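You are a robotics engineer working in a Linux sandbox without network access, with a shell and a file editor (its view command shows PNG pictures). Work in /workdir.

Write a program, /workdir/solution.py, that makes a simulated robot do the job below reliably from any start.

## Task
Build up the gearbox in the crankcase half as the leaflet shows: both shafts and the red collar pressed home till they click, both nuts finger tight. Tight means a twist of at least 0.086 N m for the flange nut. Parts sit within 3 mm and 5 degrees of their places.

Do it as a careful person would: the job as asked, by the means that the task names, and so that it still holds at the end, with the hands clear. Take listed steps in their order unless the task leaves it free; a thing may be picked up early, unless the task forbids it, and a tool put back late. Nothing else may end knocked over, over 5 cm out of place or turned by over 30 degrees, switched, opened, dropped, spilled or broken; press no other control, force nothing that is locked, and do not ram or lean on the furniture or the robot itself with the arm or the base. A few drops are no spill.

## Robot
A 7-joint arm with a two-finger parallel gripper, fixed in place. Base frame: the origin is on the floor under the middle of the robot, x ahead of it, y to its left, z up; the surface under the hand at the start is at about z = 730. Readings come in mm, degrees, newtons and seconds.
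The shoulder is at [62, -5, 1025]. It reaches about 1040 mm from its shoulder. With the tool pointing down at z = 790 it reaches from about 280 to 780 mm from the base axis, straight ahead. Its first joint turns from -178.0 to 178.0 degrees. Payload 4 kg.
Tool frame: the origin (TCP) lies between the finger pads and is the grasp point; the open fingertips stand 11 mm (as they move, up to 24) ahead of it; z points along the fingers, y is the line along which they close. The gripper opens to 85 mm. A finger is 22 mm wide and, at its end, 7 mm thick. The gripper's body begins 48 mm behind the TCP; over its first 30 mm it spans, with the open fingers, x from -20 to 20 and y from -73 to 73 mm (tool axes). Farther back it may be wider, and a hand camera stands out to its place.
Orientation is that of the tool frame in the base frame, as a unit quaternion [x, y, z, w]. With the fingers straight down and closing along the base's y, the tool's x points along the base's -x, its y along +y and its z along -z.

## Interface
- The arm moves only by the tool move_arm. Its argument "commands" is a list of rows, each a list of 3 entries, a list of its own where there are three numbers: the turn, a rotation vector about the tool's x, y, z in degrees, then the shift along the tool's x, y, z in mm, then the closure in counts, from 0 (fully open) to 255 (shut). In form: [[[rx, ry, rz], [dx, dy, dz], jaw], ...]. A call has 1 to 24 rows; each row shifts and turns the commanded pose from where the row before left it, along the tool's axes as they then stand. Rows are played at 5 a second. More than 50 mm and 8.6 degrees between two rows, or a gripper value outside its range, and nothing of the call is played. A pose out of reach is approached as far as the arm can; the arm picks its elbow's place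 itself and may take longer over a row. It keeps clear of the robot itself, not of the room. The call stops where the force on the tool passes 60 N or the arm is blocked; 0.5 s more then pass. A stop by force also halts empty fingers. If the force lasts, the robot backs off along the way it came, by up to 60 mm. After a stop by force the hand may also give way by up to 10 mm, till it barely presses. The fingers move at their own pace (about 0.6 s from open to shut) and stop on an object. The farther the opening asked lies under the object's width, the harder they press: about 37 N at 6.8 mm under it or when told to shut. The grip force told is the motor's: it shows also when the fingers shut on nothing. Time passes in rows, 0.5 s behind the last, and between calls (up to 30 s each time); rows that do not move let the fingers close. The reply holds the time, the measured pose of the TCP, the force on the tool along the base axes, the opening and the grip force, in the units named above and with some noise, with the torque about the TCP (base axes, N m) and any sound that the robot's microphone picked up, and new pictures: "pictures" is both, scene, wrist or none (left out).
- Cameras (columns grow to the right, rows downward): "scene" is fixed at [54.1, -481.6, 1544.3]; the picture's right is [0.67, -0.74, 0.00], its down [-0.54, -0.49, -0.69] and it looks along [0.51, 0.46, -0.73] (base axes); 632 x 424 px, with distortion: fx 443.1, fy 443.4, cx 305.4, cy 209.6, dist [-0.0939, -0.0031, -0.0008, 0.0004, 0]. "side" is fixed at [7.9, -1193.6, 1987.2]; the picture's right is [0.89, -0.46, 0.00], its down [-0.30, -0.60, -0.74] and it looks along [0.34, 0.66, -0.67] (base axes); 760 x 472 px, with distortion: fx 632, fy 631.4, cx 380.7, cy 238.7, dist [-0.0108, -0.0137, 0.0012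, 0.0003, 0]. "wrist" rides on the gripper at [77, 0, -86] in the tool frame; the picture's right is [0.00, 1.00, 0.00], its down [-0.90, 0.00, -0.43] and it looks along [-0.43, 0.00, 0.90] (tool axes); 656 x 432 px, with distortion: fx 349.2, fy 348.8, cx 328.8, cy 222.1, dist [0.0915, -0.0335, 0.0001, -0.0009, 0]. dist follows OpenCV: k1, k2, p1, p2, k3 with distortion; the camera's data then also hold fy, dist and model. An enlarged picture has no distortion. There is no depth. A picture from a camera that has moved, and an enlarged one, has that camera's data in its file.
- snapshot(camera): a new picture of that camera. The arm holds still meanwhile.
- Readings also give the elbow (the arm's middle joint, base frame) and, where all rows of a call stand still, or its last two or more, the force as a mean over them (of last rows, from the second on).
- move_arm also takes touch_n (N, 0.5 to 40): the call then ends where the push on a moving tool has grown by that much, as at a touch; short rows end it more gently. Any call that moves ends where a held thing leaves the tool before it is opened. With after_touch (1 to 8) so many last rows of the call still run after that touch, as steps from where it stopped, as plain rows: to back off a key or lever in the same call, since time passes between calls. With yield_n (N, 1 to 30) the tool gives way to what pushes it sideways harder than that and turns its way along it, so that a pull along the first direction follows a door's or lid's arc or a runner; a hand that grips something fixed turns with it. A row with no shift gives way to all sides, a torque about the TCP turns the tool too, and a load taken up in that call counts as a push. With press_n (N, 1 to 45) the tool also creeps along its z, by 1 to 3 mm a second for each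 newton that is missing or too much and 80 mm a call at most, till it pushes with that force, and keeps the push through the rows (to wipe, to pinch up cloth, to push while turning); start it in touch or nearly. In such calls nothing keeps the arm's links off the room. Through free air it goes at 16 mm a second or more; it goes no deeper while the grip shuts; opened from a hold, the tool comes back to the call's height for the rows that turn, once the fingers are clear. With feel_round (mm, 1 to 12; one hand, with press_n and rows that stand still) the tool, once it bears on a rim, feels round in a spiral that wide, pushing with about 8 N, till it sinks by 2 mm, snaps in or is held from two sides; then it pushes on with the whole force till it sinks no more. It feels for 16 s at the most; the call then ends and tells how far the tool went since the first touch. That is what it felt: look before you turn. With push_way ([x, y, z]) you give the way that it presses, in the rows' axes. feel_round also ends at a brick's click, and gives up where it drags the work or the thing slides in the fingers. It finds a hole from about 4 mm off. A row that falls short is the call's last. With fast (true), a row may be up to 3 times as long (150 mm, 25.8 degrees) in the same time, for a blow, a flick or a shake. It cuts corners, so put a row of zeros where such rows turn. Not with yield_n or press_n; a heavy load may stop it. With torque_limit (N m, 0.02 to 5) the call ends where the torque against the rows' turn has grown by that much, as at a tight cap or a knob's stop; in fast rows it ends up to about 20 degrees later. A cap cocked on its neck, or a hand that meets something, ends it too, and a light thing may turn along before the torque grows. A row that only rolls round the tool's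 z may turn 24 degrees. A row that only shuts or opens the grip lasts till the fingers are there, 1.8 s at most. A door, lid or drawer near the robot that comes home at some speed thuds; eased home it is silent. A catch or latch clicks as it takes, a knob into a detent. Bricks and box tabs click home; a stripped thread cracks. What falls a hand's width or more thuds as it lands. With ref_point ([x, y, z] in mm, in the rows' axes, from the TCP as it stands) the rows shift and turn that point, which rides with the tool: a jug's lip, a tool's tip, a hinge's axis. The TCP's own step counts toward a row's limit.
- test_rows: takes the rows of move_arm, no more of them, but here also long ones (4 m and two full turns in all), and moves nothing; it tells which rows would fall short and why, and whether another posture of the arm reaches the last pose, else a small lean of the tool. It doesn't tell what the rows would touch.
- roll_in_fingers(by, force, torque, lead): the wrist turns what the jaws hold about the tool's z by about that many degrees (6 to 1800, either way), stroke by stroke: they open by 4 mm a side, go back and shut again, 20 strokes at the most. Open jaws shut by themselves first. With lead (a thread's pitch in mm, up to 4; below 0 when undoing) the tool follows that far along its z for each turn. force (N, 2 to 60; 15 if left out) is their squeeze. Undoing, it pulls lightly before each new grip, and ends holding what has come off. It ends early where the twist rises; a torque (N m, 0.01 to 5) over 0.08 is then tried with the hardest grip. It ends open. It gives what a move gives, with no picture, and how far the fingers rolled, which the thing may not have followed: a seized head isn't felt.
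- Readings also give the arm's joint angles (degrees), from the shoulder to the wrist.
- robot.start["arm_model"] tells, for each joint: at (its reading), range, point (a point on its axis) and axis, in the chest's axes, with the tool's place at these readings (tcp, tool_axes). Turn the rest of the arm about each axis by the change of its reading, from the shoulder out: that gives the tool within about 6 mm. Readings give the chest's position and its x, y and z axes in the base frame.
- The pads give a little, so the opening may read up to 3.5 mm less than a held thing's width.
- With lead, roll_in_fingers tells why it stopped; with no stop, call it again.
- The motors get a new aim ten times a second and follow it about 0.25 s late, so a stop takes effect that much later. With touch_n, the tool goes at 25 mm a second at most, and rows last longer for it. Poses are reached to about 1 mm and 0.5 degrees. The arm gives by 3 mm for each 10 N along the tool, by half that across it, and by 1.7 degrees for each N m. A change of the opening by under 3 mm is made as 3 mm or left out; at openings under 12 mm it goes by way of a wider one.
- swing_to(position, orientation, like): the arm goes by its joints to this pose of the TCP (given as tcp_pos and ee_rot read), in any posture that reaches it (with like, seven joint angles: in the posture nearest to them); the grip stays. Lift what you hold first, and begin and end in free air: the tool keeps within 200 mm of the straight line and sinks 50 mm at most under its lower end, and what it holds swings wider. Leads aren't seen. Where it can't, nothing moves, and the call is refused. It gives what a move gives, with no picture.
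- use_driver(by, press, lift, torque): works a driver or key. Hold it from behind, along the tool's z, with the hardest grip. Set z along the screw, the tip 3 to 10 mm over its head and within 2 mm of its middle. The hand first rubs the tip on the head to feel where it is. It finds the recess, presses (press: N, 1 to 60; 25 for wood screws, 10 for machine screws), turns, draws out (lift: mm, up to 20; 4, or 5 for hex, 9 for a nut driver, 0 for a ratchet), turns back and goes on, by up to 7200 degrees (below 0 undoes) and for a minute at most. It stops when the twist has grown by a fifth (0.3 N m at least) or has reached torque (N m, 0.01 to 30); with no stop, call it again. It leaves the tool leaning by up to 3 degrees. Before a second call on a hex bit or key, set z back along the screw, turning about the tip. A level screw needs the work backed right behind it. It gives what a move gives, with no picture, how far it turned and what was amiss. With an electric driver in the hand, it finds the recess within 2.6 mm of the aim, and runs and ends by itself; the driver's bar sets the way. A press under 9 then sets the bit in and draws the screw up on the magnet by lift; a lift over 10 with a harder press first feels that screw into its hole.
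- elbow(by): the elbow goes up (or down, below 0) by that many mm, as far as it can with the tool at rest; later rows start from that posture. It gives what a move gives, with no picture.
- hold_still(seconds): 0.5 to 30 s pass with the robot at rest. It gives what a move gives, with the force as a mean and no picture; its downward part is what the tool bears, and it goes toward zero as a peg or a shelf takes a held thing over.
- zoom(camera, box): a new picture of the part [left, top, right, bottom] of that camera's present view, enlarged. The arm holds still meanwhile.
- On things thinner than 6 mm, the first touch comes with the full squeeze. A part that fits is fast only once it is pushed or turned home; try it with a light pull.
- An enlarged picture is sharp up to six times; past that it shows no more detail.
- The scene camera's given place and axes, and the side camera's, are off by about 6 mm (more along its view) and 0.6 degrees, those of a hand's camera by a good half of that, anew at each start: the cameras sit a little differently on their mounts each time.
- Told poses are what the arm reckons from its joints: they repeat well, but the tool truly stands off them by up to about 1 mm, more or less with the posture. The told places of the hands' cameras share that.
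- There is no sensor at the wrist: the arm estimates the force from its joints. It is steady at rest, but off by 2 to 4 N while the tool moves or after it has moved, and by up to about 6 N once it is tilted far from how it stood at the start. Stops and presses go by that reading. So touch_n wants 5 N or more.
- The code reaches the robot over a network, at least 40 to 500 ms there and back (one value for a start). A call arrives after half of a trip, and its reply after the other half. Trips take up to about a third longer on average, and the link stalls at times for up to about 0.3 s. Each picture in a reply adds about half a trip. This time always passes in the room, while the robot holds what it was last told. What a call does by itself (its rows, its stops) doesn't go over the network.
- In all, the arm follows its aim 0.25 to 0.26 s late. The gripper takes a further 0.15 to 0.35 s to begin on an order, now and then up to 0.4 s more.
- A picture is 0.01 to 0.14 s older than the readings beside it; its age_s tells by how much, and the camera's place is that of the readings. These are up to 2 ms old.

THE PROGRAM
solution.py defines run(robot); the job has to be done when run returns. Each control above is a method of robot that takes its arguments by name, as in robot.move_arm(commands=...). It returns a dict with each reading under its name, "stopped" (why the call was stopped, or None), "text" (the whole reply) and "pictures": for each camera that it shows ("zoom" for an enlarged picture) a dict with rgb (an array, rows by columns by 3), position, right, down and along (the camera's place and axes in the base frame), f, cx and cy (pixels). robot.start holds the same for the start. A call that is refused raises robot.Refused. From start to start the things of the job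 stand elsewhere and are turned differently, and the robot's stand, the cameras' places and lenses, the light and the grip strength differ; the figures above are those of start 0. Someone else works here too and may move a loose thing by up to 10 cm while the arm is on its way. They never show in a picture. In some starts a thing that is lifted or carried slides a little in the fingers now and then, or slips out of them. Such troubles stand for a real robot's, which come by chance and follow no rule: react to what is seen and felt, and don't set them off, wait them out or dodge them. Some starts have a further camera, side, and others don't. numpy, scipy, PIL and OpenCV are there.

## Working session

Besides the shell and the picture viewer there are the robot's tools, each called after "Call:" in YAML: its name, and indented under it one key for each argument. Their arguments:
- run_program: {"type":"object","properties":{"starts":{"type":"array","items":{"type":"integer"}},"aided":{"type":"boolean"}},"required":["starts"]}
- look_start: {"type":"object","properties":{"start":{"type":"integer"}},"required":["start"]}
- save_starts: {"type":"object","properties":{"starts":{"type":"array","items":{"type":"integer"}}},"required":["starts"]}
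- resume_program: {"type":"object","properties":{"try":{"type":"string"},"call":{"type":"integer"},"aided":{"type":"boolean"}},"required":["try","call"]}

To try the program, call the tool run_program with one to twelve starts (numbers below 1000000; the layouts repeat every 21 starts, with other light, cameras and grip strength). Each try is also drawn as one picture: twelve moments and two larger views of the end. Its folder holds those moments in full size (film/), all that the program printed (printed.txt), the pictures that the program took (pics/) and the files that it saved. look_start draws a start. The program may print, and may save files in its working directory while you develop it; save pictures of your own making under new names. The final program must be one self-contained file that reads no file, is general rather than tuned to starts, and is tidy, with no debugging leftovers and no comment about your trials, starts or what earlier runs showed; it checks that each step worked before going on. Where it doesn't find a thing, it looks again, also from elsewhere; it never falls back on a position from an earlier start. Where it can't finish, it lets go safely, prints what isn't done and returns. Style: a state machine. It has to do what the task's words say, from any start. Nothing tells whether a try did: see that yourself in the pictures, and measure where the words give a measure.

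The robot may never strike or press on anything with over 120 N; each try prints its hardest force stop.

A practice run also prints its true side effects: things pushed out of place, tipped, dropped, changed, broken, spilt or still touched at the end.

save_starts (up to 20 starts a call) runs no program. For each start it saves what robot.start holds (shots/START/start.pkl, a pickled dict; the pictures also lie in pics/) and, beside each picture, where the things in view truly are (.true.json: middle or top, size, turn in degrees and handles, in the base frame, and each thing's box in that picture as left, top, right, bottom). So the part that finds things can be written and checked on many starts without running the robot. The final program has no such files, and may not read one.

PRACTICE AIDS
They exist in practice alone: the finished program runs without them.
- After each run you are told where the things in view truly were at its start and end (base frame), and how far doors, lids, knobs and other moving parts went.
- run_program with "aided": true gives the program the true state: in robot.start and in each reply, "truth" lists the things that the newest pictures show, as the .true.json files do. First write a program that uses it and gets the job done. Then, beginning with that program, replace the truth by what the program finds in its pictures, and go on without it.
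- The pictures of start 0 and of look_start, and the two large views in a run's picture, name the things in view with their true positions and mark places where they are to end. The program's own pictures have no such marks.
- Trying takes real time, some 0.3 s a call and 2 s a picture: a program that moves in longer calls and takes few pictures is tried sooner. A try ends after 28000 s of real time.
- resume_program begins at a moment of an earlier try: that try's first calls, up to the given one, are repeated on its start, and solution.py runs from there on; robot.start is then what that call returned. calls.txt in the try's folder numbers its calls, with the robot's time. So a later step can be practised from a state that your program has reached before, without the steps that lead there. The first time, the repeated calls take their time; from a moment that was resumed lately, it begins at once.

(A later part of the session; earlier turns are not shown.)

```bash
cd /workdir && sed -n 1,520p solution.py
```

```text
"""Builds up the gearbox in the crankcase half, as a state machine guided by the hand camera.

Lengths are in mm, angles in degrees, forces in N. A pose is a 4 x 4 matrix. A part's frame has
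its origin in the middle of its underside and its z along its bore.
"""
from collections import Counter
from dataclasses import dataclass, field, replace
from enum import Enum, auto
from functools import cached_property, lru_cache
from itertools import product

import cv2
import numpy as np
from scipy import ndimage
from scipy.optimize import least_squares
from scipy.spatial.transform import Rotation

TABLE = 730.0
UP = np.array([0.0, 0.0, 1.0])


# ---------------------------------------------------------------- geometry

def turn(x=0.0, y=0.0, z=0.0):
    """The rotation matrix of a rotation vector."""
    return Rotation.from_rotvec([x, y, z], degrees=True).as_matrix()


def turn_between(a, b):
    """The shortest rotation that takes direction a to direction b."""
    return Rotation.align_vectors([b], [a])[0].as_matrix()


def pose_of(place=(0, 0, 0), axes=np.eye(3)):
    pose = np.eye(4)
    pose[:3, :3], pose[:3, 3] = axes, place
    return pose


def spun(step, end=360):
    return np.array([pose_of(axes=turn(z=spin)) for spin in range(0, end, step)])


def shifted(poses, by):
    poses = poses.copy()
    poses[..., :3, 3] += by
    return poses


def carry(pose, points):
    """Takes points from the frame of a pose, or of each of several, to the outer frame."""
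    return np.atleast_2d(points) @ np.swapaxes(pose[..., :3, :3], -1, -2) + pose[..., None, :3, 3]


def unit(vectors):
    return vectors / (np.linalg.norm(vectors, axis=-1, keepdims=True) + 1e-12)


def angle_between(a, b):
    return np.degrees(np.arccos(np.clip(unit(a) @ unit(b), -1, 1)))


def heading(vector):
    return np.degrees(np.arctan2(vector[1], vector[0]))


def wrapped(angle, period=360):
    return (angle + period / 2) % period - period / 2


def at_height(points, z):
    return np.column_stack([points, np.full(len(points), z)])


def square_grid(half, step):
    line = np.arange(-(half // step), half // step + 1) * step
    return np.stack(np.meshgrid(line, line), -1).reshape(-1, 2)


def ramp(value, zero, one):
    """Goes linearly from 0 to 1 as the value goes from the one limit to the other."""
    return np.clip((value - zero) / (one - zero), 0, 1)


# ---------------------------------------------------------------- shapes

@dataclass
class Circle:
    radius: float
    chamfer: float = 0.0
    centre: tuple = (0.0, 0.0)

    def distance(self, xy):
        return np.hypot(xy[..., 0] - self.centre[0], xy[..., 1] - self.centre[1]) - self.radius

    def trace(self, step):
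        """Points along the contour and their outward normals."""
        angles = np.linspace(0, 2 * np.pi, max(int(6.3 * self.radius / step), 12), endpoint=False)
        normals = np.column_stack([np.cos(angles), np.sin(angles)])
        return self.centre + self.radius * normals, normals

    def flanks(self, eye):
        """Where an eye's lines of sight graze the contour."""
        towards = eye - self.centre
        if np.linalg.norm(towards) < 2 * self.radius:
            return []
        spread = np.degrees(np.arccos(self.radius / np.linalg.norm(towards)))
        return [self.centre + self.radius * turn(z=heading(towards) + side)[:2, 0] for side in (-spread, spread)]


@dataclass
class Polygon:
    """A convex contour with both mirror symmetries, given by its corners in the first quadrant."""
    quarter: list
    chamfer: float = 0.0
    centre: tuple = (0.0, 0.0)

    def __post_init__(self):
        quarter = np.array(self.quarter, float)
        half = np.vstack([quarter, quarter[::-1] * [-1, 1]])
        corners = np.vstack([half, -half]) + self.centre
        sides = np.roll(corners, -1, axis=0) - corners
        real = np.linalg.norm(sides, axis=1) > 0
        self.corners, self.sides = corners[real], sides[real]
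        self.normals = unit(self.sides[:, ::-1] * [1, -1])

    def distance(self, xy):
        return (xy @ self.normals.T - np.sum(self.corners * self.normals, axis=1)).max(axis=-1)

    def trace(self, step):
        counts = np.maximum(np.linalg.norm(self.sides, axis=1) // step, 2).astype(int)
        points = [corner + np.outer((np.arange(count) + 0.5) / count, side)
                  for corner, side, count in zip(self.corners, self.sides, counts)]
        return np.vstack(points), np.repeat(self.normals, counts, axis=0)

    def flanks(self, eye):
        """The corners between the sides that face an eye and those that do not."""
        facing = np.sum((eye - self.corners) * self.normals, axis=1) > 0
        return self.corners[facing != np.roll(facing, 1)]


@dataclass
class Solid:
    """An upright prism of one colour, with holes through it."""
    colour: str
    bottom: float
    top: float
    outline: object
    holes: list = field(default_factory=list)

    def moved(self, x, z):
        outline, *holes = (replace(contour, centre=(contour.centre[0] + x, contour.centre[1]))
                           for contour, _ in self.contours())
        return Solid(self.colour, self.bottom + z, self.top + z, outline, holes)

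    def contours(self):
        return [(self.outline, 1)] + [(hole, -1) for hole in self.holes]

    def depth(self, points):
        """How far points lie inside the solid; below zero for those outside."""
        from_end = np.minimum(points[..., 2] - self.bottom, self.top - points[..., 2])
        depth = from_end
        for contour, sign in self.contours():
            from_wall = -sign * contour.distance(points[..., :2])
            depth = np.minimum(depth, np.minimum(from_wall, from_wall + from_end - contour.chamfer))
        return depth

    def edges(self, step):
        """Rows of a point on an edge and the edge's direction there."""
        rows = []
        for contour, sign in self.contours():
            points, normals = contour.trace(step)
            along = at_height(normals[:, ::-1] * [-1, 1], 0)
            cut = contour.chamfer
            for z, inward in ((self.top, -1), (self.bottom, 1)):
                rows.append(np.hstack([at_height(points, z + inward * cut), along]))
                if cut:
                    rows.append(np.hstack([at_height(points - sign * cut * normals, z), along]))
        return np.vstack(rows)

    def surface(self, step):
        """Rows of a point on the solid's ends or outer wall and the normal there."""
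        rim, normals = self.outline.trace(step)
        grid = rim.mean(axis=0) + square_grid(np.ptp(rim, axis=0).max() / 2, step)
        grid = grid[self.depth(at_height(grid, (self.bottom + self.top) / 2)) > 0.5]
        rows = [np.hstack([at_height(grid, z), np.tile(sign * UP, (len(grid), 1))])
                for z, sign in ((self.top, 1), (self.bottom, -1))]
        rows += [np.hstack([at_height(rim, z), at_height(normals, 0)])
                 for z in np.arange(self.bottom + 1, self.top - 0.5, 2 * step)]
        return np.vstack(rows)


class Shape:
    """The model of a thing: solids whose edges and colours show, and teeth that only take up room."""

    def __init__(self, *solids, teeth=(), step=1.0):
        self.solids, self.teeth, self.step = solids, teeth, step
        self.height = max(solid.top for solid in solids)
        self.centre = UP * self.height / 2
        self.body = np.vstack([solid.surface(step)[:, :3] for solid in (*solids, *teeth)])
        self.radius = np.linalg.norm(self.body[:, :2], axis=1).max()
        self.slender, self.flat = self.height > 3 * self.radius, self.height < 0.78 * self.radius

    def joined(self, other, x, z):
        """This shape with another one set in it."""
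        return Shape(*self.solids, *(solid.moved(x, z) for solid in other.solids),
                     teeth=(*self.teeth, *(solid.moved(x, z) for solid in other.teeth)), step=self.step)

    def depth(self, points):
        return np.max([solid.depth(points) for solid in (*self.solids, *self.teeth)], axis=0)

    @cached_property
    def core(self):
        """Points well inside the thing."""
        points = np.random.default_rng(0).uniform(self.body.min(axis=0), self.body.max(axis=0), (3000, 3))
        return points[self.depth(points) > 0.6]

    @cached_property
    def edges(self):
        rows = np.unique(np.vstack([solid.edges(self.step) for solid in self.solids]).round(3), axis=0)
        return rows[self.depth(rows[:, :3]) < 0.05]

    @cached_property
    def surfaces(self):
        rows = {}
        for solid in self.solids:
            rows.setdefault(solid.colour, []).append(solid.surface(self.step))
        for solid in self.teeth:
            surface = solid.surface(self.step)
            rows[solid.colour].append(surface[surface[:, 5] == 0])
        return {colour: np.vstack(parts) for colour, parts in rows.items()}

    def flanks(self, eye):
        """The outlines that walls, and teeth seen from the side, show to an eye, as rows like the edges."""
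        rows = [np.empty((0, 6))]
        if abs(unit(eye - self.centre)[2]) < 0.3:
            rows += [solid.edges(self.step) for solid in self.teeth]
        for solid in self.solids:
            if solid.top - solid.bottom > 7:
                levels = np.arange(solid.bottom + 1, solid.top - 1, self.step)
                rows += [[[*xy, level, *UP] for level in levels] for xy in solid.outline.flanks(eye[:2])]
        return np.vstack(rows)

    def in_sight(self, points, eye):
        """Which points the thing itself does not hide from an eye given in its frame."""
        reach = np.geomspace(0.5, 2 * max(self.height, self.radius), 14)
        probes = points[:, None] + unit(eye - points)[:, None] * reach[:, None]
        return self.depth(probes).max(axis=1) < 0.04

    def surround(self, eye, count):
        """Points that an eye sees 3 mm outside the thing's outline."""
        body = thinned(self.body, 3000)
        depth_axes = turn_between(UP, eye - self.centre)
        seen = (body - eye) @ depth_axes
        flat = seen[:, :2] / -seen[:, 2:]
        points = []
        for direction in Circle(count).trace(6.3)[1]:
            points.append(body[np.argmax(flat @ direction)] + 3 * depth_axes[:, :2] @ direction)
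        return np.array(points)


def thinned(rows, most):
    return rows[np.random.default_rng(0).permutation(len(rows))[:most]]


class Aspect:
    """What an eye, given in a shape's frame, sees of the shape."""

    def __init__(self, shape, eye, most, in_frame=None):
        def visible(rows, most):
            rows = thinned(rows[in_frame(rows[:, :3])] if in_frame else rows, 4 * most)
            return rows[shape.in_sight(rows[:, :3], eye)][:most]

        self.edges = visible(np.vstack([shape.edges, shape.flanks(eye)]), most)
        self.surround = shape.surround(eye, 16)
        self.patches = {}
        for colour, rows in shape.surfaces.items():
            facing = np.sum(unit(eye - rows[:, :3]) * rows[:, 3:], axis=1)
            for least in (0.6, 0.15):
                points = visible(rows[facing > least], max(most // 6, 16))[:, :3]
                if len(points) > 4:
                    self.patches[colour] = points
                    break



# ---------------------------------------------------------------- the gearbox

BRIGHT, DARK, STUDS = -21, 21, (-83, 83)    # where the shafts and the studs stand along the case
BORES = {"grey": 6.35, "dark": 7.85}        # of what goes on the shaft of that steel


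@dataclass(eq=False)
class Part:
    name: str
    shape: Shape
    width: float                # between the pads
    hold: tuple                 # the stretch of its side, from the underside up, that the pads may take
    bore: float = 0.0           # the diameter of the hole in its middle
    reversible: bool = True     # it fits either way up


def ring(name, colour, bore, radius, height, hold_from=0):
    shape = Shape(Solid(colour, 0, height, Circle(radius, 1), [Circle(bore, 1)]))
    return Part(name, shape, 2 * radius, (hold_from, height), 2 * bore)


def gear(colour, steel, hub, band, root, tip):
    solids = [Solid(steel, 0, 12, Circle(hub, 1), [Circle(BORES[steel], 1)]),
              Solid(colour, 0.9, 11.1, Circle(band), [Circle(hub)])]
    if root > band + 1:
        solids.append(Solid(steel, 1, 11, Circle(root), [Circle(band)]))
    shape = Shape(*solids, teeth=[Solid(steel, 1, 11, Circle(tip), [Circle(root)])], step=1.3)
    name = f"{colour} ringed {'dark' if steel == 'dark' else 'bright'} gear"
    return Part(name, shape, 2 * tip, (1, 11), 2 * BORES[steel])


def shaft(name, steel, radius, shoulder, length):
    shape = Shape(Solid(steel, 0, length, Circle(radius, 1.2)),
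                  Solid(steel, 10, 16, Circle(shoulder, 0.5), [Circle(radius)]))
    return Part(name, shape, 2 * radius, (length - 30, length), reversible=False)


def bearing(x, bottom, top, *radii):
    bore, inner, outer, rim = (Circle(radius, 0, (x, 0)) for radius in radii)
    return [Solid("grey", bottom, top, inner, [bore]), Solid("red", bottom, top, outer, [inner]),
            Solid("grey", bottom, top, rim, [outer])]


def crankcase():
    hollow, floor = Polygon([(101.6, 35.8), (65.8, 60)]), 14
    solids = [Solid("grey", 0, 30.2, Polygon([(107.6, 39.6), (68, 65.9)]), [hollow]), Solid("grey", 0, floor, hollow),
              *bearing(BRIGHT, floor, 25.9, 6.2, 9.3, 13.6, 20.4), *bearing(DARK, floor, 25.9, 7.6, 10.4, 14, 20.4)]
    for corner in Polygon([(101.5, 37), (65.6, 60.8)]).corners:
        solids.append(Solid("grey", 0, 30.2, Circle(6.6, 0, corner)))
    for x in STUDS:
        solids += [Solid("grey", floor, 36, Circle(10.8, 0, (x, 0))), Solid("grey", 36, 114, Circle(4, 1, (x, 0)))]
    return Shape(*solids, step=1.8)


def bridge():
    holes = [Circle(radius, 0, (x, 0)) for radius, x in zip((4.6, 4.6, 13.6, 17.6), (*STUDS, BRIGHT, DARK))]
    shape = Shape(Solid("grey", 0, 10, Polygon([(97, 12.8), (45, 23)]), holes),
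                  *bearing(BRIGHT, 0, 10, 6.35, 8.6, 12, 13.6), *bearing(DARK, 0, 10, 7.85, 10.9, 15.3, 17.6), step=1.5)
    return Part("bearing bridge", shape, 46, (0, 10))


def sprocket():
    shape = Shape(Solid("brass", 0, 10, Circle(13.9, 1), [Circle(7.85, 1)]),
                  Solid("brass", 1.5, 8.5, Circle(22.1), [Circle(13.9)]),
                  teeth=[Solid("brass", 1.5, 8.5, Circle(29), [Circle(22.1)])], step=1.3)
    return Part("front sprocket", shape, 57, (1.5, 8.5), 15.7)


def flange_nut():
    shape = Shape(Solid("bronze", 1, 2.3, Circle(8.5, 0.4), [Circle(4.3)]),
                  Solid("bronze", 2.3, 12, Polygon([(7.5, 0), (3.75, 6.5)]), [Circle(4.3)]), step=0.7)
    return Part("flange nut", shape, 14, (4, 12), 8.6, reversible=False)


CASE = crankcase()
BLOCK = Shape(Solid("wood", 0, 22, Polygon([(60, 25)])), step=1.5)
SOCKETS = [pose_of([x, 0, 12]) for x in (-32, 32)]      # where the shafts stand in the block
DARK_SHAFT, BRIGHT_SHAFT = SHAFTS = (shaft("dark shaft", "dark", 7.5, 11.5, 114),
                                     shaft("bright shaft", "grey", 6, 10, 88))
GEARS = [(gear("red", "grey", 8.85, 11.3, 11.5, 15.5), gear("red", "dark", 15.85, 20.35, 25.45, 29.5)),
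         (gear("yellow", "grey", 11.85, 14.35, 14.5, 18.5), gear("yellow", "dark", 15.85, 20.35, 22.45, 26.5)),
         (gear("green", "grey", 14.35, 17.25, 17.5, 21.5), gear("green", "dark", 15.85, 19.3, 19.5, 23.5)),
         (gear("blue", "grey", 14.35, 18.85, 21.45, 25.5), gear("blue", "dark", 12.8, 15.3, 15.5, 19.5))]
MATES = {dark: bright for bright, dark in GEARS}
SMALL_SPACER = ring("small spacer", "bronze", 6.35, 9.5, 10)
LARGE_SPACER = ring("large spacer", "bronze", 7.85, 13, 10)
TUBE = ring("distance tube", "grey", 4.5, 10.5, 55, hold_from=28)
SEAL = ring("oil seal", "dark", 7.85, 15, 8)
COLLAR = ring("red collar", "red", 7.85, 12.5, 10)
BRIDGE, SPROCKET, NUT = bridge(), sprocket(), flange_nut()
LOOKALIKES = [(SMALL_SPACER, LARGE_SPACER, NUT), (COLLAR, GEARS[0][0]), *GEARS]


@dataclass(eq=False)
class Step:
    """A part and its place in the case. Heights are those of its underside over the table."""
    part: Part
    x: float
    mouth: float        # where it meets its shaft, stud or bore
    seat: float         # where it ends
    travel: float = 0   # the last of the way, for which it has to be pressed or screwed

    def pose(self, height, spin=0.0):
        return pose_of([self.x, 0, height], turn(z=spin))


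def leaflet():
    tops = {BRIGHT: 104, DARK: 130, STUDS[0]: 114, STUDS[1]: 114}

    def onto(x, part, seat, travel=0.0):
        return Step(part, x, tops[x], seat, travel)

    return [Step(DARK_SHAFT, DARK, 25.9, 16, 1.2), Step(BRIGHT_SHAFT, BRIGHT, 25.9, 16, 1.2),
            *(onto(x, part, 32 + 12 * level)
              for level, pair in enumerate(GEARS) for x, part in zip((BRIGHT, DARK), pair)),
            *(onto(x, TUBE, 36) for x in STUDS), onto(BRIGHT, SMALL_SPACER, 80), onto(DARK, LARGE_SPACER, 80),
            Step(BRIDGE, 0, tops[DARK], 91),
            onto(DARK, SEAL, 101), *(onto(x, NUT, 101, 7.3) for x in STUDS),
            onto(DARK, SPROCKET, 109),
            onto(DARK, COLLAR, 119, 1.3)]


def on_the_table(shape, axes):
    """The pose with these axes in which a shape touches the table at the origin's height."""
    return pose_of(-UP * (shape.body @ axes[2]).min(), axes)


def upside_down(shape, pose):
    return pose @ pose_of(2 * shape.centre, turn(x=180))


def end_for_end(shape, pose):
    """The pose of a lying shape turned half round the vertical through its middle."""
    middle = carry(pose, shape.centre)[0]
    return pose_of(middle * [2, 2, 0], turn(z=180)) @ pose


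@lru_cache
def rests_of(part):
    """The ways in which a part lies still on the table: upright, on its side, upside down."""
    shape, rests = part.shape, [np.eye(4)]
    if part is not BRIDGE:
        sides = [on_the_table(shape, turn(y=tilt)) for tilt in np.arange(85, 99, 0.25)]
        rests.append(min(sides, key=lambda pose: carry(pose, shape.centre)[0, 2]))
    if part is NUT:
        rests.append(upside_down(shape, np.eye(4)))
    return rests

# ---------------------------------------------------------------- pictures

# Each colour is a line, with a width, in the plane of log(red / green) and log(blue / green),
# both taken against the table's colour so that the light's cast drops out.
COLOURS = {
    "table": ((0.0, 0.0), (0.0, -0.08), 0.06),
    "grey": ((0.15, 0.12), (0.21, -0.02), 0.06),
    "dark": ((0.14, 0.16), (0.2, 0.05), 0.09),
    "red": ((0.68, -0.03), (1.22, -0.22), 0.18),
    "yellow": ((0.23, -0.35), (0.33, -1.25), 0.08),
    "bronze": ((0.36, -0.3), (0.63, -1.3), 0.09),
    "brass": ((0.22, -0.16), (0.29, -0.29), 0.06),
    "green": ((-0.12, -0.15), (-0.3, -0.36), 0.08),
    "blue": ((0.02, 0.36), (-0.2, 0.55), 0.1),
    "wood": ((0.34, -0.08), (0.42, -0.25), 0.08),
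}
# Log(green) against the table's, from where a colour is ruled out to where it is allowed.
BRIGHTNESS = {"table": (-1.0, -0.7), "grey": (-0.6, -0.3), "dark": (0.4, 0.1)}
SHINY, GLARE = ("grey", "bronze", "brass"), (0.4, 0.55)
BURNT_OUT = 235, 250    # from where a channel of the picture tells less than there is
FAR = 9999


def shades(rgb):
    """Log(red / green), log(blue / green) and log(green) of colours."""
    red, green, blue = np.moveaxis(np.log(rgb.astype(np.float32) + 6), -1, 0)
    return np.stack([red - green, blue - green, green], axis=-1)


def sample(image, u, v):
    return cv2.remap(image, np.atleast_2d(u), np.atleast_2d(v), cv2.INTER_LINEAR)


class View:
    """An undistorted picture with its camera."""

    def __init__(self, rgb, lens, pose, table_shade):
        self.rgb, self.lens, self.pose, self.table_shade = rgb, lens, pose, table_shade
        self.eye = pose[:3, 3]
        self.matrix = lens @ np.linalg.inv(pose)[:3]
        self.range = np.full(rgb.shape[:2], FAR, np.uint16)     # the depth up to which each pixel sees

    def project(self, points, pose=np.eye(4)):
        """Pixel columns, rows and depths of points given in a pose's frame, or in each of several."""
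        matrix = np.tensordot(self.matrix, pose, (1, -2)).astype(np.float32)
        u, v, depth = np.tensordot(matrix, at_height(points, 1).astype(np.float32), (-1, 1))
        scale = 1 / np.maximum(depth, 1)
        return u * scale, v * scale, depth

    def sample(self, image, points, pose=np.eye(4)):
        u, v, _ = self.project(points, pose)
        return sample(image, u, v)

    def frames(self, u, v):
        return (u > 1) & (v > 1) & (u < self.rgb.shape[1] - 2) & (v < self.rgb.shape[0] - 2)

    def shows(self, points, pose=np.eye(4)):
        u, v, depth = self.project(points, pose)
        inside = self.frames(u, v)
        inside[inside] = depth[inside] < self.range[v[inside].astype(int), u[inside].astype(int)]
        return inside

    def hide(self, points, pose):
        """Leaves out what a convex thing covers in the picture."""
        hull = cv2.convexHull(np.column_stack(self.project(points, pose)[:2]).astype(np.int32))
        cv2.fillConvexPoly(self.range, hull, 0)
        cv2.polylines(self.range, [hull], True, 0, int(3 * self.pixels_per_mm(pose[:3, 3])) + 2)

    def hide_behind(self, shape, pose):
        """Leaves out what lies behind a thing."""
        u, v, depth = self.project(shape.body[self.shows(shape.body, pose)], pose)
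        ranges = np.full_like(self.range, FAR)
        np.minimum.at(ranges, (v.astype(int), u.astype(int)), (depth + 6).astype(np.uint16))
        size = 2 * int(1.3 * self.pixels_per_mm(carry(pose, shape.centre))) + 1
        self.range = np.minimum(self.range, cv2.erode(ranges, np.ones((size, size), np.uint8)))
        return self

    def pixels_per_mm(self, place):
        return self.lens[0, 0] / np.linalg.norm(place - self.eye)

    @lru_cache(64)
    def match(self, colour):
        """How well each pixel has the colour, from 0 to 255."""
        rgb = cv2.GaussianBlur(self.rgb, (0, 0), 0.6).astype(np.float32)
        shade, burnt = shades(rgb) - self.table_shade, ramp(rgb, *BURNT_OUT)
        start, end, width = (np.array(value, np.float32) for value in COLOURS[colour])
```

```bash
cd /workdir && sed -n 520,1080p solution.py
```

```text
        start, end, width = (np.array(value, np.float32) for value in COLOURS[colour])
        offset, line = shade[..., :2] - start, end - start
        miss = offset - np.clip(offset @ line / (line @ line), 0, 1)[..., None] * line
        miss[..., 0] -= np.clip(miss[..., 0], -0.25 * burnt[..., 0], 0)
        match = ramp(np.linalg.norm(miss, axis=-1), 2 * width, width)
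        if colour in BRIGHTNESS:
            match *= ramp(shade[..., 2], *BRIGHTNESS[colour])
        if colour in SHINY:
            match = np.maximum(match, 0.85 * np.maximum(ramp(shade[..., 2], *GLARE), burnt[..., 1]))
        return (255 * match).astype(np.uint8)

    @lru_cache(16)
    def gradients(self, scale):
        """The structure tensor of the colours, evened out so that faint edges count too."""
        blur = 0.7 * 1.25 ** scale
        smooth = cv2.GaussianBlur(np.sqrt(self.rgb.astype(np.float32)), (0, 0), blur)
        gx, gy = (cv2.Sobel(smooth, -1, *order) * (blur / 8) for order in ((1, 0), (0, 1)))
        tensor = np.dstack([np.einsum("ijk,ijk->ij", a, b) for a, b in ((gx, gx), (gx, gy), (gy, gy))])
        level = cv2.GaussianBlur(tensor[..., 0] + tensor[..., 2], (0, 0), 4 * blur)
        return tensor / (level + 0.01)[..., None]

    def aspect(self, shape, pose, most=400):
        eye = np.linalg.solve(pose, [*self.eye, 1])[:3]
        return Aspect(shape, eye, most, lambda points: self.shows(points, pose))

    def edge_score(self, aspect, poses, blur):
        """The mean strength of the picture's edges along the aspect's, at each pose."""
        if len(aspect.edges) < 20:
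            return np.zeros(len(poses))
        u, v, _ = start = self.project(aspect.edges[:, :3], poses)
        du, dv, _ = np.subtract(self.project(aspect.edges[:, :3] + aspect.edges[:, 3:], poses), start)
        tensor = sample(self.gradients(max(round(np.log(blur / 0.7) / np.log(1.25)), 0)), u, v)
        across = tensor[..., 0] * dv * dv - 2 * tensor[..., 1] * du * dv + tensor[..., 2] * du * du
        return np.sqrt(np.maximum(across, 0) / (du * du + dv * dv + 1e-9)).mean(axis=1)

    def share(self, colour, points, poses):
        return self.sample(self.match(colour), points, poses).mean(axis=1) / 255

    def colour_score(self, aspect, poses):
        """How well the picture has all the aspect's colours in their places, at each pose."""
        shares = [self.share(colour, points, poses) for colour, points in aspect.patches.items()]
        return np.prod(shares, axis=0) ** (1 / len(shares)) if shares else np.zeros(len(poses))

    def rough_score(self, aspect, poses, on_table):
        """A quick score for many poses: only those with the right colours have their edges tried."""
        score = self.colour_score(aspect, poses)
        if on_table:
            score *= 0.3 + 0.7 * self.share("table", aspect.surround, poses)
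        good = score > 0.15
        if good.any():
            blur = self.pixels_per_mm(self.eye * [1, 1, 0] + TABLE * UP) * (1 if on_table else 1.3)
            score[good] *= 0.5 * on_table + self.edge_score(aspect, poses[good], blur)
        return score * good


@dataclass
class Match:
    """A pose of a shape, and how well the pictures' edges, its colours and free table round it bear it out."""
    pose: np.ndarray
    edges: float
    colours: float
    free: float

    @property
    def score(self):
        return self.edges + self.colours + self.free


def varied(pose, centre, changes):
    """The pose shifted along its own axes, and turned about a point of the thing, by each row of changes."""
    steps = np.tile(np.eye(4), (len(changes), 1, 1))
    steps[:, :3, :3] = Rotation.from_rotvec(changes[:, 3:], degrees=True).as_matrix()
    steps[:, :3, 3] = centre + changes[:, :3] - steps[:, :3, :3] @ centre
    return pose @ steps


def maximise(score, spread, rounds=14, count=120):
    """A cross-entropy search that prefers small changes. Gives the best change found."""
    random = np.random.default_rng(0)
    free = np.flatnonzero(spread)
    best, root = np.zeros(len(free)), np.diag(spread[free])
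    changes = np.zeros((count, len(spread)))
    for _ in range(rounds):
        tries = best + random.standard_normal((count, len(free))) @ root.T
        tries[0] = best
        changes[:, free] = tries
        elite = tries[np.argsort(0.012 * np.sum((tries / spread[free]) ** 2, axis=1) - score(changes))[:count // 8]]
        steps = elite - best
        root = np.linalg.cholesky(0.8 * steps.T @ steps / len(steps) + 0.2 * root @ root.T)
        best = elite.mean(axis=0)
    changes[0, free] = best
    return changes[0]


def fit(shape, pose, views, spread, blurs=(0.5, 0.15), pivot=None):
    """Refines a pose, from coarse to fine.

    The spread tells how far it may be off along and about its own x, y and z.
    """
    spread, pivot = np.array(spread, float), shape.centre if pivot is None else pivot
    for blur in blurs:
        seen = [(view, view.aspect(shape, pose), blur * view.pixels_per_mm(pose[:3, 3])) for view in views]

        def scores(changes):
            poses = varied(pose, pivot, changes)
            return np.mean([(view.edge_score(aspect, poses, pixels), view.colour_score(aspect, poses))
                            for view, aspect, pixels in seen], axis=0)

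        change = maximise(lambda changes: [1, 0.5] @ scores(changes), spread)[None]
        edges, colours = scores(change)[:, 0]
        pose, spread = varied(pose, pivot, change)[0], spread / 3
    free = np.mean([view.share("table", aspect.surround, pose[None]) for view, aspect, _ in seen])
    return Match(pose, edges, colours, free)


def laid(shape, rests, places):
    """For each way of lying, the poses that have the shape's middle over the places."""
    for rest in rests:
        poses = np.tile(rest, (len(places), 1, 1))
        poses[:, :3, 3] += places - carry(rest, shape.centre) * [1, 1, 0]
        yield poses


def search(shape, batches, views, count, on_table=True):
    """Tries batches of poses that differ only in place. Gives the best few that lie apart."""
    found, aspects = [], {}
    for poses in filter(len, batches):
        up = tuple(poses[0, 2, :3].round(3))
        if up not in aspects:
            aspects[up] = Aspect(shape, shape.centre + 400 * np.array(up), 48)
        middles, (totals, weights) = carry(poses, shape.centre)[:, 0], np.zeros((2, len(poses)))
        for view in views:
            shown = np.flatnonzero(view.frames(*view.project(middles)[:2]))
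            for chunk in np.array_split(shown, len(shown) // 4000 + 1) if len(shown) else ():
                weight = ramp(view.shows(aspects[up].edges[:12, :3], poses[chunk]).mean(axis=1), 0.5, 1) ** 2
                totals[chunk] += weight * view.rough_score(aspects[up], poses[chunk], on_table)
                weights[chunk] += weight
        totals /= np.maximum(weights, 0.7)
        found += [(totals[index], poses[index].copy()) for index in np.argsort(-totals)[:50 * count] if totals[index]]
    best, apart = [], np.clip(shape.radius, 10, 25)
    for _, pose in sorted(found, key=lambda entry: -entry[0]):
        if all(np.linalg.norm(carry(pose, shape.centre) - carry(other, shape.centre)) > apart for other in best):
            best.append(pose)
            if len(best) == count:
                break
    return best

# ---------------------------------------------------------------- the arm

SHOULDER = np.array([60.0, 0.0, 1025.0])
UPPER_ARM, FOREARM, WRIST_TO_TCP = 420.8, 314.3, 309.5
FOLDED, REACH = 280.0, 723.0    # from the shoulder to the wrist, a little short of the elbow's ends
SAFE_HEIGHT = TABLE + 145       # above all that stands in the work area
PALM = 48.0                     # behind the TCP
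PAD = 11.0                      # half a finger's width
FINGER = 7.5                    # a finger's thickness at its end
WIDE_OPEN = 85.0
OVERVIEW = (125, 0, 530, 270)   # the middle of what open fingers leave free of the hand camera's picture
HALVES = (0, 0, 405, 270), (251, 0, 656, 270)
SIGHT_ANGLE = 11.5              # between the tool's z and the middle of the overview


class Slipped(Exception):
    """The held part has left the fingers."""


class Blocked(Exception):
    """The arm did not get where it was sent."""


def fingertip(width):
    """How far the fingertips stand ahead of the TCP at an opening."""
    return float(np.interp(width, [18.5, 35, 60, 85], [24.2, 22.8, 18.9, 10.8]))


def hand_axes(bearing, pitch=0.0):
    """Fingers down, the camera's side towards the bearing, the fingers swung to that side by the pitch."""
    return turn(z=bearing) @ turn(y=-pitch) @ np.diag([1.0, -1.0, -1.0])


def loft(near, far, step):
    """Points on the near end and the sides of a block between two rectangles (x, x, y, y, z)."""
    near, far = np.array(near, float), np.array(far, float)
    sizes = near[1] - near[0], near[3] - near[2], near[4] - far[4]
    a, b, c = np.meshgrid(*(np.linspace(0, 1, int(size // step) + 2) for size in sizes))
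    outer = (a % 1 == 0) | (b % 1 == 0) | (c == 0)
    x0, x1, y0, y1, z = (near + c[outer, None] * (far - near)).T
    return np.column_stack([x0 + a[outer] * (x1 - x0), y0 + b[outer] * (y1 - y0), z])


def finger_points(width):
    """Points on the finger on the tool's +y side and on its links."""
    tip, half = fingertip(width), width / 2
    return np.vstack([loft((-PAD, PAD, half, half + FINGER, tip), (-PAD, PAD, half, half + FINGER, tip - 7), 8),
                      loft((-PAD, PAD, half, half + 14, tip - 7), (-PAD, PAD, half, half + 14, tip - 38), 9),
                      loft((-14, 14, half, half + 30, tip - 42), (-20, 20, 10, 72, -80), 11)])


@lru_cache
def hand_points(width):
    """Points on the fingers, the gripper's body, the wrist and the camera, in the tool frame."""
    finger = finger_points(width)
    return np.vstack([finger, finger * [1, -1, 1],
                      loft((-20, 20, -20, 20, -PALM), (-20, 20, -42, 42, -84), 9),
                      loft((-56, 40, -20, 20, -83), (-56, 40, -40, 40, -125), 14),
                      loft((-42, 80, -42, 42, -131), (-44, 60, -44, 44, -200), 20),
                      loft((64, 99, -16, 16, -81), (40, 99, -16, 16, -115), 12)])


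def azimuth(place):
    return heading(place - SHOULDER)


def strain(poses):
    """How near the arm comes to the end of its reach or of a wrist joint at each pose; over 1 is beyond."""
    arm = poses[:, :3, 3] - WRIST_TO_TCP * poses[:, :3, 2] - SHOULDER
    span = np.linalg.norm(arm, axis=1)
    at_wrist = np.arccos(np.clip((FOREARM ** 2 + span ** 2 - UPPER_ARM ** 2) / (2 * FOREARM * span), -1, 1))
    dip = at_wrist - np.arcsin(arm[:, 2] / span)
    forearm = Rotation.from_euler("ZY", np.column_stack([np.arctan2(arm[:, 1], arm[:, 0]), dip + np.pi / 2]))
    hand = forearm.inv() * Rotation.from_matrix(poses[:, :3, :3] @ turn(z=180))
    twist, bend, roll = hand.as_euler("ZYZ", degrees=True).T
    return np.max([1 + (span - REACH) / 100, 1 + (FOLDED - span) / 100,
                   abs(twist) / 100, abs(bend - 66) / 46, abs(roll) / 150], axis=0)


def within_reach(pose):
    """The pose, leaned outward about the TCP as far as the arm needs to reach it."""
    place = pose[:3, 3]
    across = turn(z=azimuth(place))[:, 1]
    for lean in range(60):
        axes = turn(*(-lean * across)) @ pose[:3, :3]
        if np.linalg.norm(place - WRIST_TO_TCP * axes[:, 2] - SHOULDER) <= REACH + 2:
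            break
    return pose_of(place, axes)


def round_the_base(pose):
    """A pose as azimuth, distance, height, bearing and lean, in which a swing round the base is smooth."""
    place = pose[:3, 3]
    axes = turn(z=-azimuth(place)) @ pose[:3, :3]
    lean = turn_between(-UP, axes[:, 2])
    return np.array([azimuth(place), np.linalg.norm((place - SHOULDER)[:2]), place[2],
                     heading(lean.T @ axes[:, 0]), *Rotation.from_matrix(lean).as_rotvec(degrees=True)[:2]])


def from_round_the_base(values):
    angle, distance, z, bearing, *lean = values
    place = SHOULDER * [1, 1, 0] + turn(z=angle) @ [distance, 0, z]
    return pose_of(place, turn(z=angle) @ turn(*lean) @ hand_axes(bearing))


def step_between(start, end):
    """The turn, about the start's axes, and the shift, along the base's, from one pose to another."""
    return Rotation.from_matrix(start[:3, :3].T @ end[:3, :3]).as_rotvec(degrees=True), end[:3, 3] - start[:3, 3]


def told_camera(picture):
    axes = np.column_stack([picture["right"], picture["down"], picture["along"]])
    return pose_of(picture["position"], Rotation.from_matrix(axes).as_matrix())


class Arm:
    """Moves the hand and takes its pictures."""

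    def __init__(self, robot):
        self.robot = robot
        self.jaw = 0
        self.load = None                # points on the held part, in the tool frame
        self.held_width = 0.0
        self.hang = 0.0                 # how far under the TCP the load may swing
        self.clicked = False
        self.table_shade = None
        self.read(robot.start)
        self.wide = robot.start["pictures"]["wrist"]
        self.mount = np.linalg.inv(self.pose) @ told_camera(self.wide)
        self.mount_error = np.eye(4)    # from the told camera to the true one
        self.frame_shift = np.zeros(3)  # from the camera's told places to the frame of the TCP's readings

    def read(self, reply):
        self.pose = pose_of(reply["tcp_pos"], Rotation.from_quat(reply["ee_rot"]).as_matrix())
        self.width = reply["gripper_width"]
        self.clicked |= "snap" in str(reply.get("heard"))
        if self.load is not None and (self.width < self.held_width - 5 or "left the tool" in str(reply["stopped"])):
            self.load = None
            raise Slipped
        return reply

    def play(self, poses, rest=0, **options):
        """Moves through the poses, then stands for some rows. Tells why it was stopped, if it was."""
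        rows, at = [], self.pose
        for pose in poses:
            turned, shift = step_between(at, pose)
            count = int(max(np.linalg.norm(shift) / 49, np.linalg.norm(turned) / 8.5)) + 1
            for index in range(count):
                axes = at[:3, :3] @ turn(*(turned * index / count))
                rows.append([(turned / count).tolist(), (axes.T @ shift / count).tolist(), self.jaw])
            at = pose
        rows += [[[0, 0, 0], [0, 0, 0], self.jaw]] * rest
        for first in range(0, len(rows), 24):
            reply = self.read(self.robot.move_arm(commands=rows[first:first + 24], **options))
            if reply["stopped"] or "out of reach" in reply["text"]:
                return reply["stopped"] or "out of reach"
        return None

    def line(self, goal, step, **options):
        """Moves straight to a pose in rows of a given length."""
        turned, shift = step_between(self.pose, goal)
        count = int(np.linalg.norm(shift) / step) + 1
        place, axes = self.pose[:3, 3], self.pose[:3, :3]
        return self.play([within_reach(pose_of(place + shift * share, axes @ turn(*(turned * share))))
                          for share in np.arange(1, count + 1) / count], **options)

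    def off(self, goal):
        """How far the hand is from a pose, a degree counting as two millimetres."""
        turned, shift = step_between(self.pose, goal)
        return max(np.linalg.norm(shift), 2 * np.linalg.norm(turned))

    def settle(self, goal, tolerance):
        """Corrects the hand's pose in free air."""
        for _ in range(4):
            if self.off(goal) < tolerance:
                break
            self.play([goal], rest=1)

    def approach(self, goal, gap, tolerance):
        """Comes down, ready to stop at a touch, and settles a gap above a pose."""
        near = within_reach(shifted(goal, UP * gap))
        for _ in range(2):
            self.line(near, 10, touch_n=9)
            if self.off(near) < 4:
                return self.settle(near, tolerance)
        raise Blocked

    def downward(self, force):
        """The options that make a move push straight down."""
        return {"press_n": force, "push_way": (-UP @ self.pose[:3, :3]).tolist()}

    def push(self, force, rows=4, **options):
        return self.play([], rest=rows, **self.downward(force), **options)

    def above(self, pose):
        """The pose raised till the hand and its load clear everything."""
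        lowest = carry(pose, hand_points(round(self.width)))[:, 2].min()
        if self.load is not None:
            lowest = min(lowest, carry(pose, self.load)[:, 2].min(), pose[2, 3] - self.hang)
        return shifted(pose, UP * max(SAFE_HEIGHT - lowest, 0))

    def rise(self):
        top = self.above(self.pose)
        for _ in range(4):
            height = top[2, 3] - self.pose[2, 3]
            if height < 4:
                return
            lifts = [lift for lift in (3, 8, 16, 30, 55, 90, 125) if lift < height] + [height]
            self.play([within_reach(shifted(top, UP * (lift - height))) for lift in lifts])
        raise Blocked

    def unwind(self):
        """Swings the arm into its plain posture: elbow up, wrist in the middle of its range."""
        self.rise()
        angle = np.clip(azimuth(self.pose[:3, 3]), -20, 20)
        goal = from_round_the_base([angle, 400, 1040, 0, 0, 0])
        self.read(self.robot.swing_to(position=goal[:3, 3].tolist(), like=[angle, 15, 0, 92, 0, 73, 0],
                                      orientation=Rotation.from_matrix(goal[:3, :3]).as_quat().tolist()))

    def travel(self, goal):
        """Goes up, then round the base to a pose, or to the safe height over it."""
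        self.rise()
        goal = within_reach(self.above(goal))
        for _ in range(2):
            start, end = round_the_base(self.pose), round_the_base(goal)
            change = end - start
            way = np.linalg.norm([np.radians(change[0]) * max(start[1], end[1]), *change[1:3]])
            count = int(max(way / 40, np.linalg.norm([change[0] + change[3], *change[4:]]) / 8)) + 1
            self.play([within_reach(self.above(from_round_the_base(start + change * share)))
                       for share in np.arange(1, count + 1) / count], rest=2)
            if self.off(goal) < 5:
                return
        raise Blocked

    def open(self, width):
        self.load = None
        jaw = int(round(np.interp(width, [0, 17.9, 34.7, 52.1, 68.9, WIDE_OPEN], [255, 200, 150, 100, 50, 0])))
        if jaw != self.jaw:
            self.jaw = jaw
            self.play([], rest=1)

    def shut(self):
        self.open(0)

    def picture(self, box):
        return self.robot.zoom(camera="wrist", box=[int(round(edge)) for edge in box])["pictures"]["zoom"]

    def close_up(self, place, radius):
        """An enlarged picture of a ball round a place."""
        x, y, z, _ = np.linalg.solve(self.pose @ self.mount @ self.mount_error, [*place, 1])
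        rows, columns = self.wide["rgb"].shape[:2]
        half = np.clip(self.wide["f"] * radius * np.linalg.norm([x, y, z]) / z ** 2, 36, rows / 2)
        u = np.clip(self.wide["cx"] + self.wide["f"] * x / z, 1.5 * half, columns - 1.5 * half)
        v = np.clip(self.wide["cy"] + self.wide["f"] * y / z, half, rows - half)
        return self.picture([u - 1.5 * half, v - half, u + 1.5 * half, v + half])

    def view(self, picture):
        lens = np.array([[picture["f"], 0, picture["cx"]], [0, picture["f"], picture["cy"]], [0, 0, 1]])
        pose = shifted(told_camera(picture), self.frame_shift) @ self.mount_error
        return View(picture["rgb"], lens, pose, self.table_shade)

    def past_the_fingers(self, picture):
        """A view of a picture just taken, without what the fingers and their load cover."""
        view = self.view(picture)
        for side in (1, -1):
            finger = finger_points(self.width) * [1, side, 1]
            view.hide(finger[finger[:, 2] > -PALM], self.pose)
        if self.load is not None:
            view.hide(self.load, self.pose)
        return view

    def looking_at(self, place, distance, bearing=0.0, pitch=0.0):
        """The pose that has the camera at a distance from a place. The bearing counts from the place's azimuth."""
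        poses = []
        for lean in sorted(range(-30, 60, 2), key=abs):
            axes = turn(z=azimuth(place)) @ turn(y=-lean) @ hand_axes(bearing, pitch)
            sight = axes @ turn(y=-SIGHT_ANGLE)[:, 2]
            poses.append(self.above(pose_of(place - distance * sight - axes @ self.mount[:3, 3], axes)))
        return poses[np.argmin(np.maximum(strain(np.array(poses)), 1))]

    def look(self, *sight):
        self.travel(self.looking_at(*sight))

    def align_frames(self, poses, pictures):
        """Finds the steady offset between the readings of the TCP and of the camera from pictures taken at rest."""
        poses, told = np.array(poses), np.array([picture["position"] for picture in pictures])

        def misfit(x):
            return [*(carry(poses, x[None, :3])[:, 0] - told - [*x[3:], 0]).ravel(), *(0.01 * x[3:])]

        x = least_squares(misfit, [*self.mount[:3, 3], 0, 0]).x
        self.mount[:3, 3], self.frame_shift = x[:3], np.array([*x[3:], 0])


# ---------------------------------------------------------------- the table

CELL = 2.0
CORNER = np.array([100.0, -800.0])
CELLS = (500, 800)
LOW = 12.0                              # the height of small loose things
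MARGINS = {10: 0.0, 6: 0.7, 2: 2.5}     # room to the sides of the hand, and what making do with it costs


def cells_of(points):
    index = np.rint((points[..., :2] - CORNER) / CELL).astype(int)
    return np.clip(index[..., 0], 0, CELLS[0] - 1), np.clip(index[..., 1], 0, CELLS[1] - 1)


def widened(image, by):
    size = 2 * int(by / CELL) + 1
    return cv2.dilate(image.astype(np.float32), cv2.getStructuringElement(cv2.MORPH_ELLIPSE, (size, size)))


def inwards(mask):
    """How far each cell lies inside a mask."""
    return CELL * cv2.distanceTransform(mask.astype(np.uint8), cv2.DIST_L2, 5)


def heights_of(things):
    """The height map of shapes at their poses."""
    heights = np.zeros(CELLS, np.float32)
    for shape, pose in things:
        points = carry(pose, shape.body)
        np.maximum.at(heights, cells_of(points), points[:, 2] - TABLE)
    return ndimage.grey_closing(heights, 2)


def table_shade_in(views):
    """The colour that most of the table's middle has."""
    places = at_height(square_grid(230, 6) + [560, 50], TABLE)
    found = np.vstack([shades(view.sample(view.rgb, places)[0])[view.shows(places)] for view in views])
    shade = np.median(found, axis=0)
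    for _ in range(3):
        distances = np.linalg.norm(found[:, :2] - shade[:2], axis=1)
        shade = np.median(found[distances <= max(0.06, np.quantile(distances, 0.2))], axis=0)
    return shade


class Bench:
    """Tells which cells of the table are taken. What has not been seen counts as taken."""

    def __init__(self):
        self.places = at_height(np.indices(CELLS).reshape(2, -1).T * CELL + CORNER, TABLE)
        self.taken = np.ones(CELLS, bool)

    def update(self, views):
        free, seen = np.zeros((2, *CELLS))
        for view in views:
            shown = view.shows(self.places).reshape(CELLS)
            u, v, _ = (values.reshape(CELLS) for values in view.project(self.places))
            free += shown & (sample(view.match("table"), u, v) > 127)
            seen += shown
        blobs, _ = ndimage.label(np.where(seen > 0, free < 0.45 * seen, self.taken))
        self.taken = (blobs > 0) & (np.bincount(blobs.ravel())[blobs] > 10)

    def off_the_table(self):
        """The cells just beyond the table's right and near edges, where nothing is in the hand's way."""
        areas, _ = ndimage.label(inwards(~self.taken) > 5)
        widest = np.uint8(areas == np.argmax(np.bincount(areas.ravel())[1:]) + 1)
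        outside = cv2.fillConvexPoly(widest, cv2.convexHull(cv2.findNonZero(widest)), 1) == 0
        right, near, _, _ = cv2.boundingRect(widest)
        rows, columns = np.indices(CELLS)
        return outside & (inwards(outside) < 80) & ((rows < near + 10) | (columns < right + 10))

    def without(self, shape, pose):
        return self.taken & (widened(heights_of([(shape, pose)]) > 0, 5) == 0)

    def occupied(self, deepest, step):
        """The places on a grid that lie on a thing, and no deeper than given inside its outline."""
        near = (widened(self.taken, 8) > 0) & (inwards(self.taken) < deepest)
        grid = np.zeros(CELLS, bool)
        grid[::int(step / CELL), ::int(step / CELL)] = True
        places = self.places[(near & grid).ravel()]
        return places[(places[:, 0] > 240) & (np.linalg.norm(places - SHOULDER, axis=1) < 1060)]

    def free_spot(self, radius, near):
        """A place within easy reach with free table round it."""
        room = np.minimum(inwards(~self.taken).ravel(), radius + 50)
        reach = np.linalg.norm((self.places - SHOULDER)[:, :2], axis=1)
        return self.places[np.argmax(room - abs(reach - np.clip(reach, 380, 620))
                                     - 0.02 * np.linalg.norm(self.places - near, axis=1))]


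class Relief:
    """How high things stand: known ones by their shapes, small ones as low, broad ones as rising inwards."""

    def __init__(self, taken, things):
        known = heights_of(things)
        unknown = taken & (widened(known > 0, 10) == 0)
        broad = widened(inwards(unknown) > 34, 34) > 0
        heights = np.where(known > 0, known, (LOW + 1) * taken + np.minimum(2 * inwards(broad), 47))
        self.levels = {margin: widened(heights, margin) + TABLE + 1.5 for margin in MARGINS}

    def rises(self, poses, points):
        """For each margin, how far the points have to rise from each pose to be clear."""
        points = carry(poses, points)
        cells = cells_of(points)
        return {margin: np.maximum((level[cells] - points[..., 2]).max(axis=1), 0)
                for margin, level in self.levels.items()}


def rested(shape, poses, grounds, support):
    """Poses that differ only in place, let down onto each of some height maps; those that would topple are left out."""
    points = carry(poses, thinned(shape.body, 250))
    cells, heights = cells_of(points), points[..., 2] - TABLE
    sides = (points[0] - carry(poses[0], shape.centre))[:, :2] @ Circle(1).trace(1)[1].T > -3
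    found, last = [], -FAR
    for ground in grounds:
        rises = (ground[cells] - heights).max(axis=1)
        borne = support[cells] + max(3, 0.07 * shape.height) > heights + rises[:, None]
        found.append(shifted(poses, np.outer(rises, UP))[(borne @ sides).all(axis=1) & (rises > last + 1)])
        last = rises
    return np.vstack(found)
```

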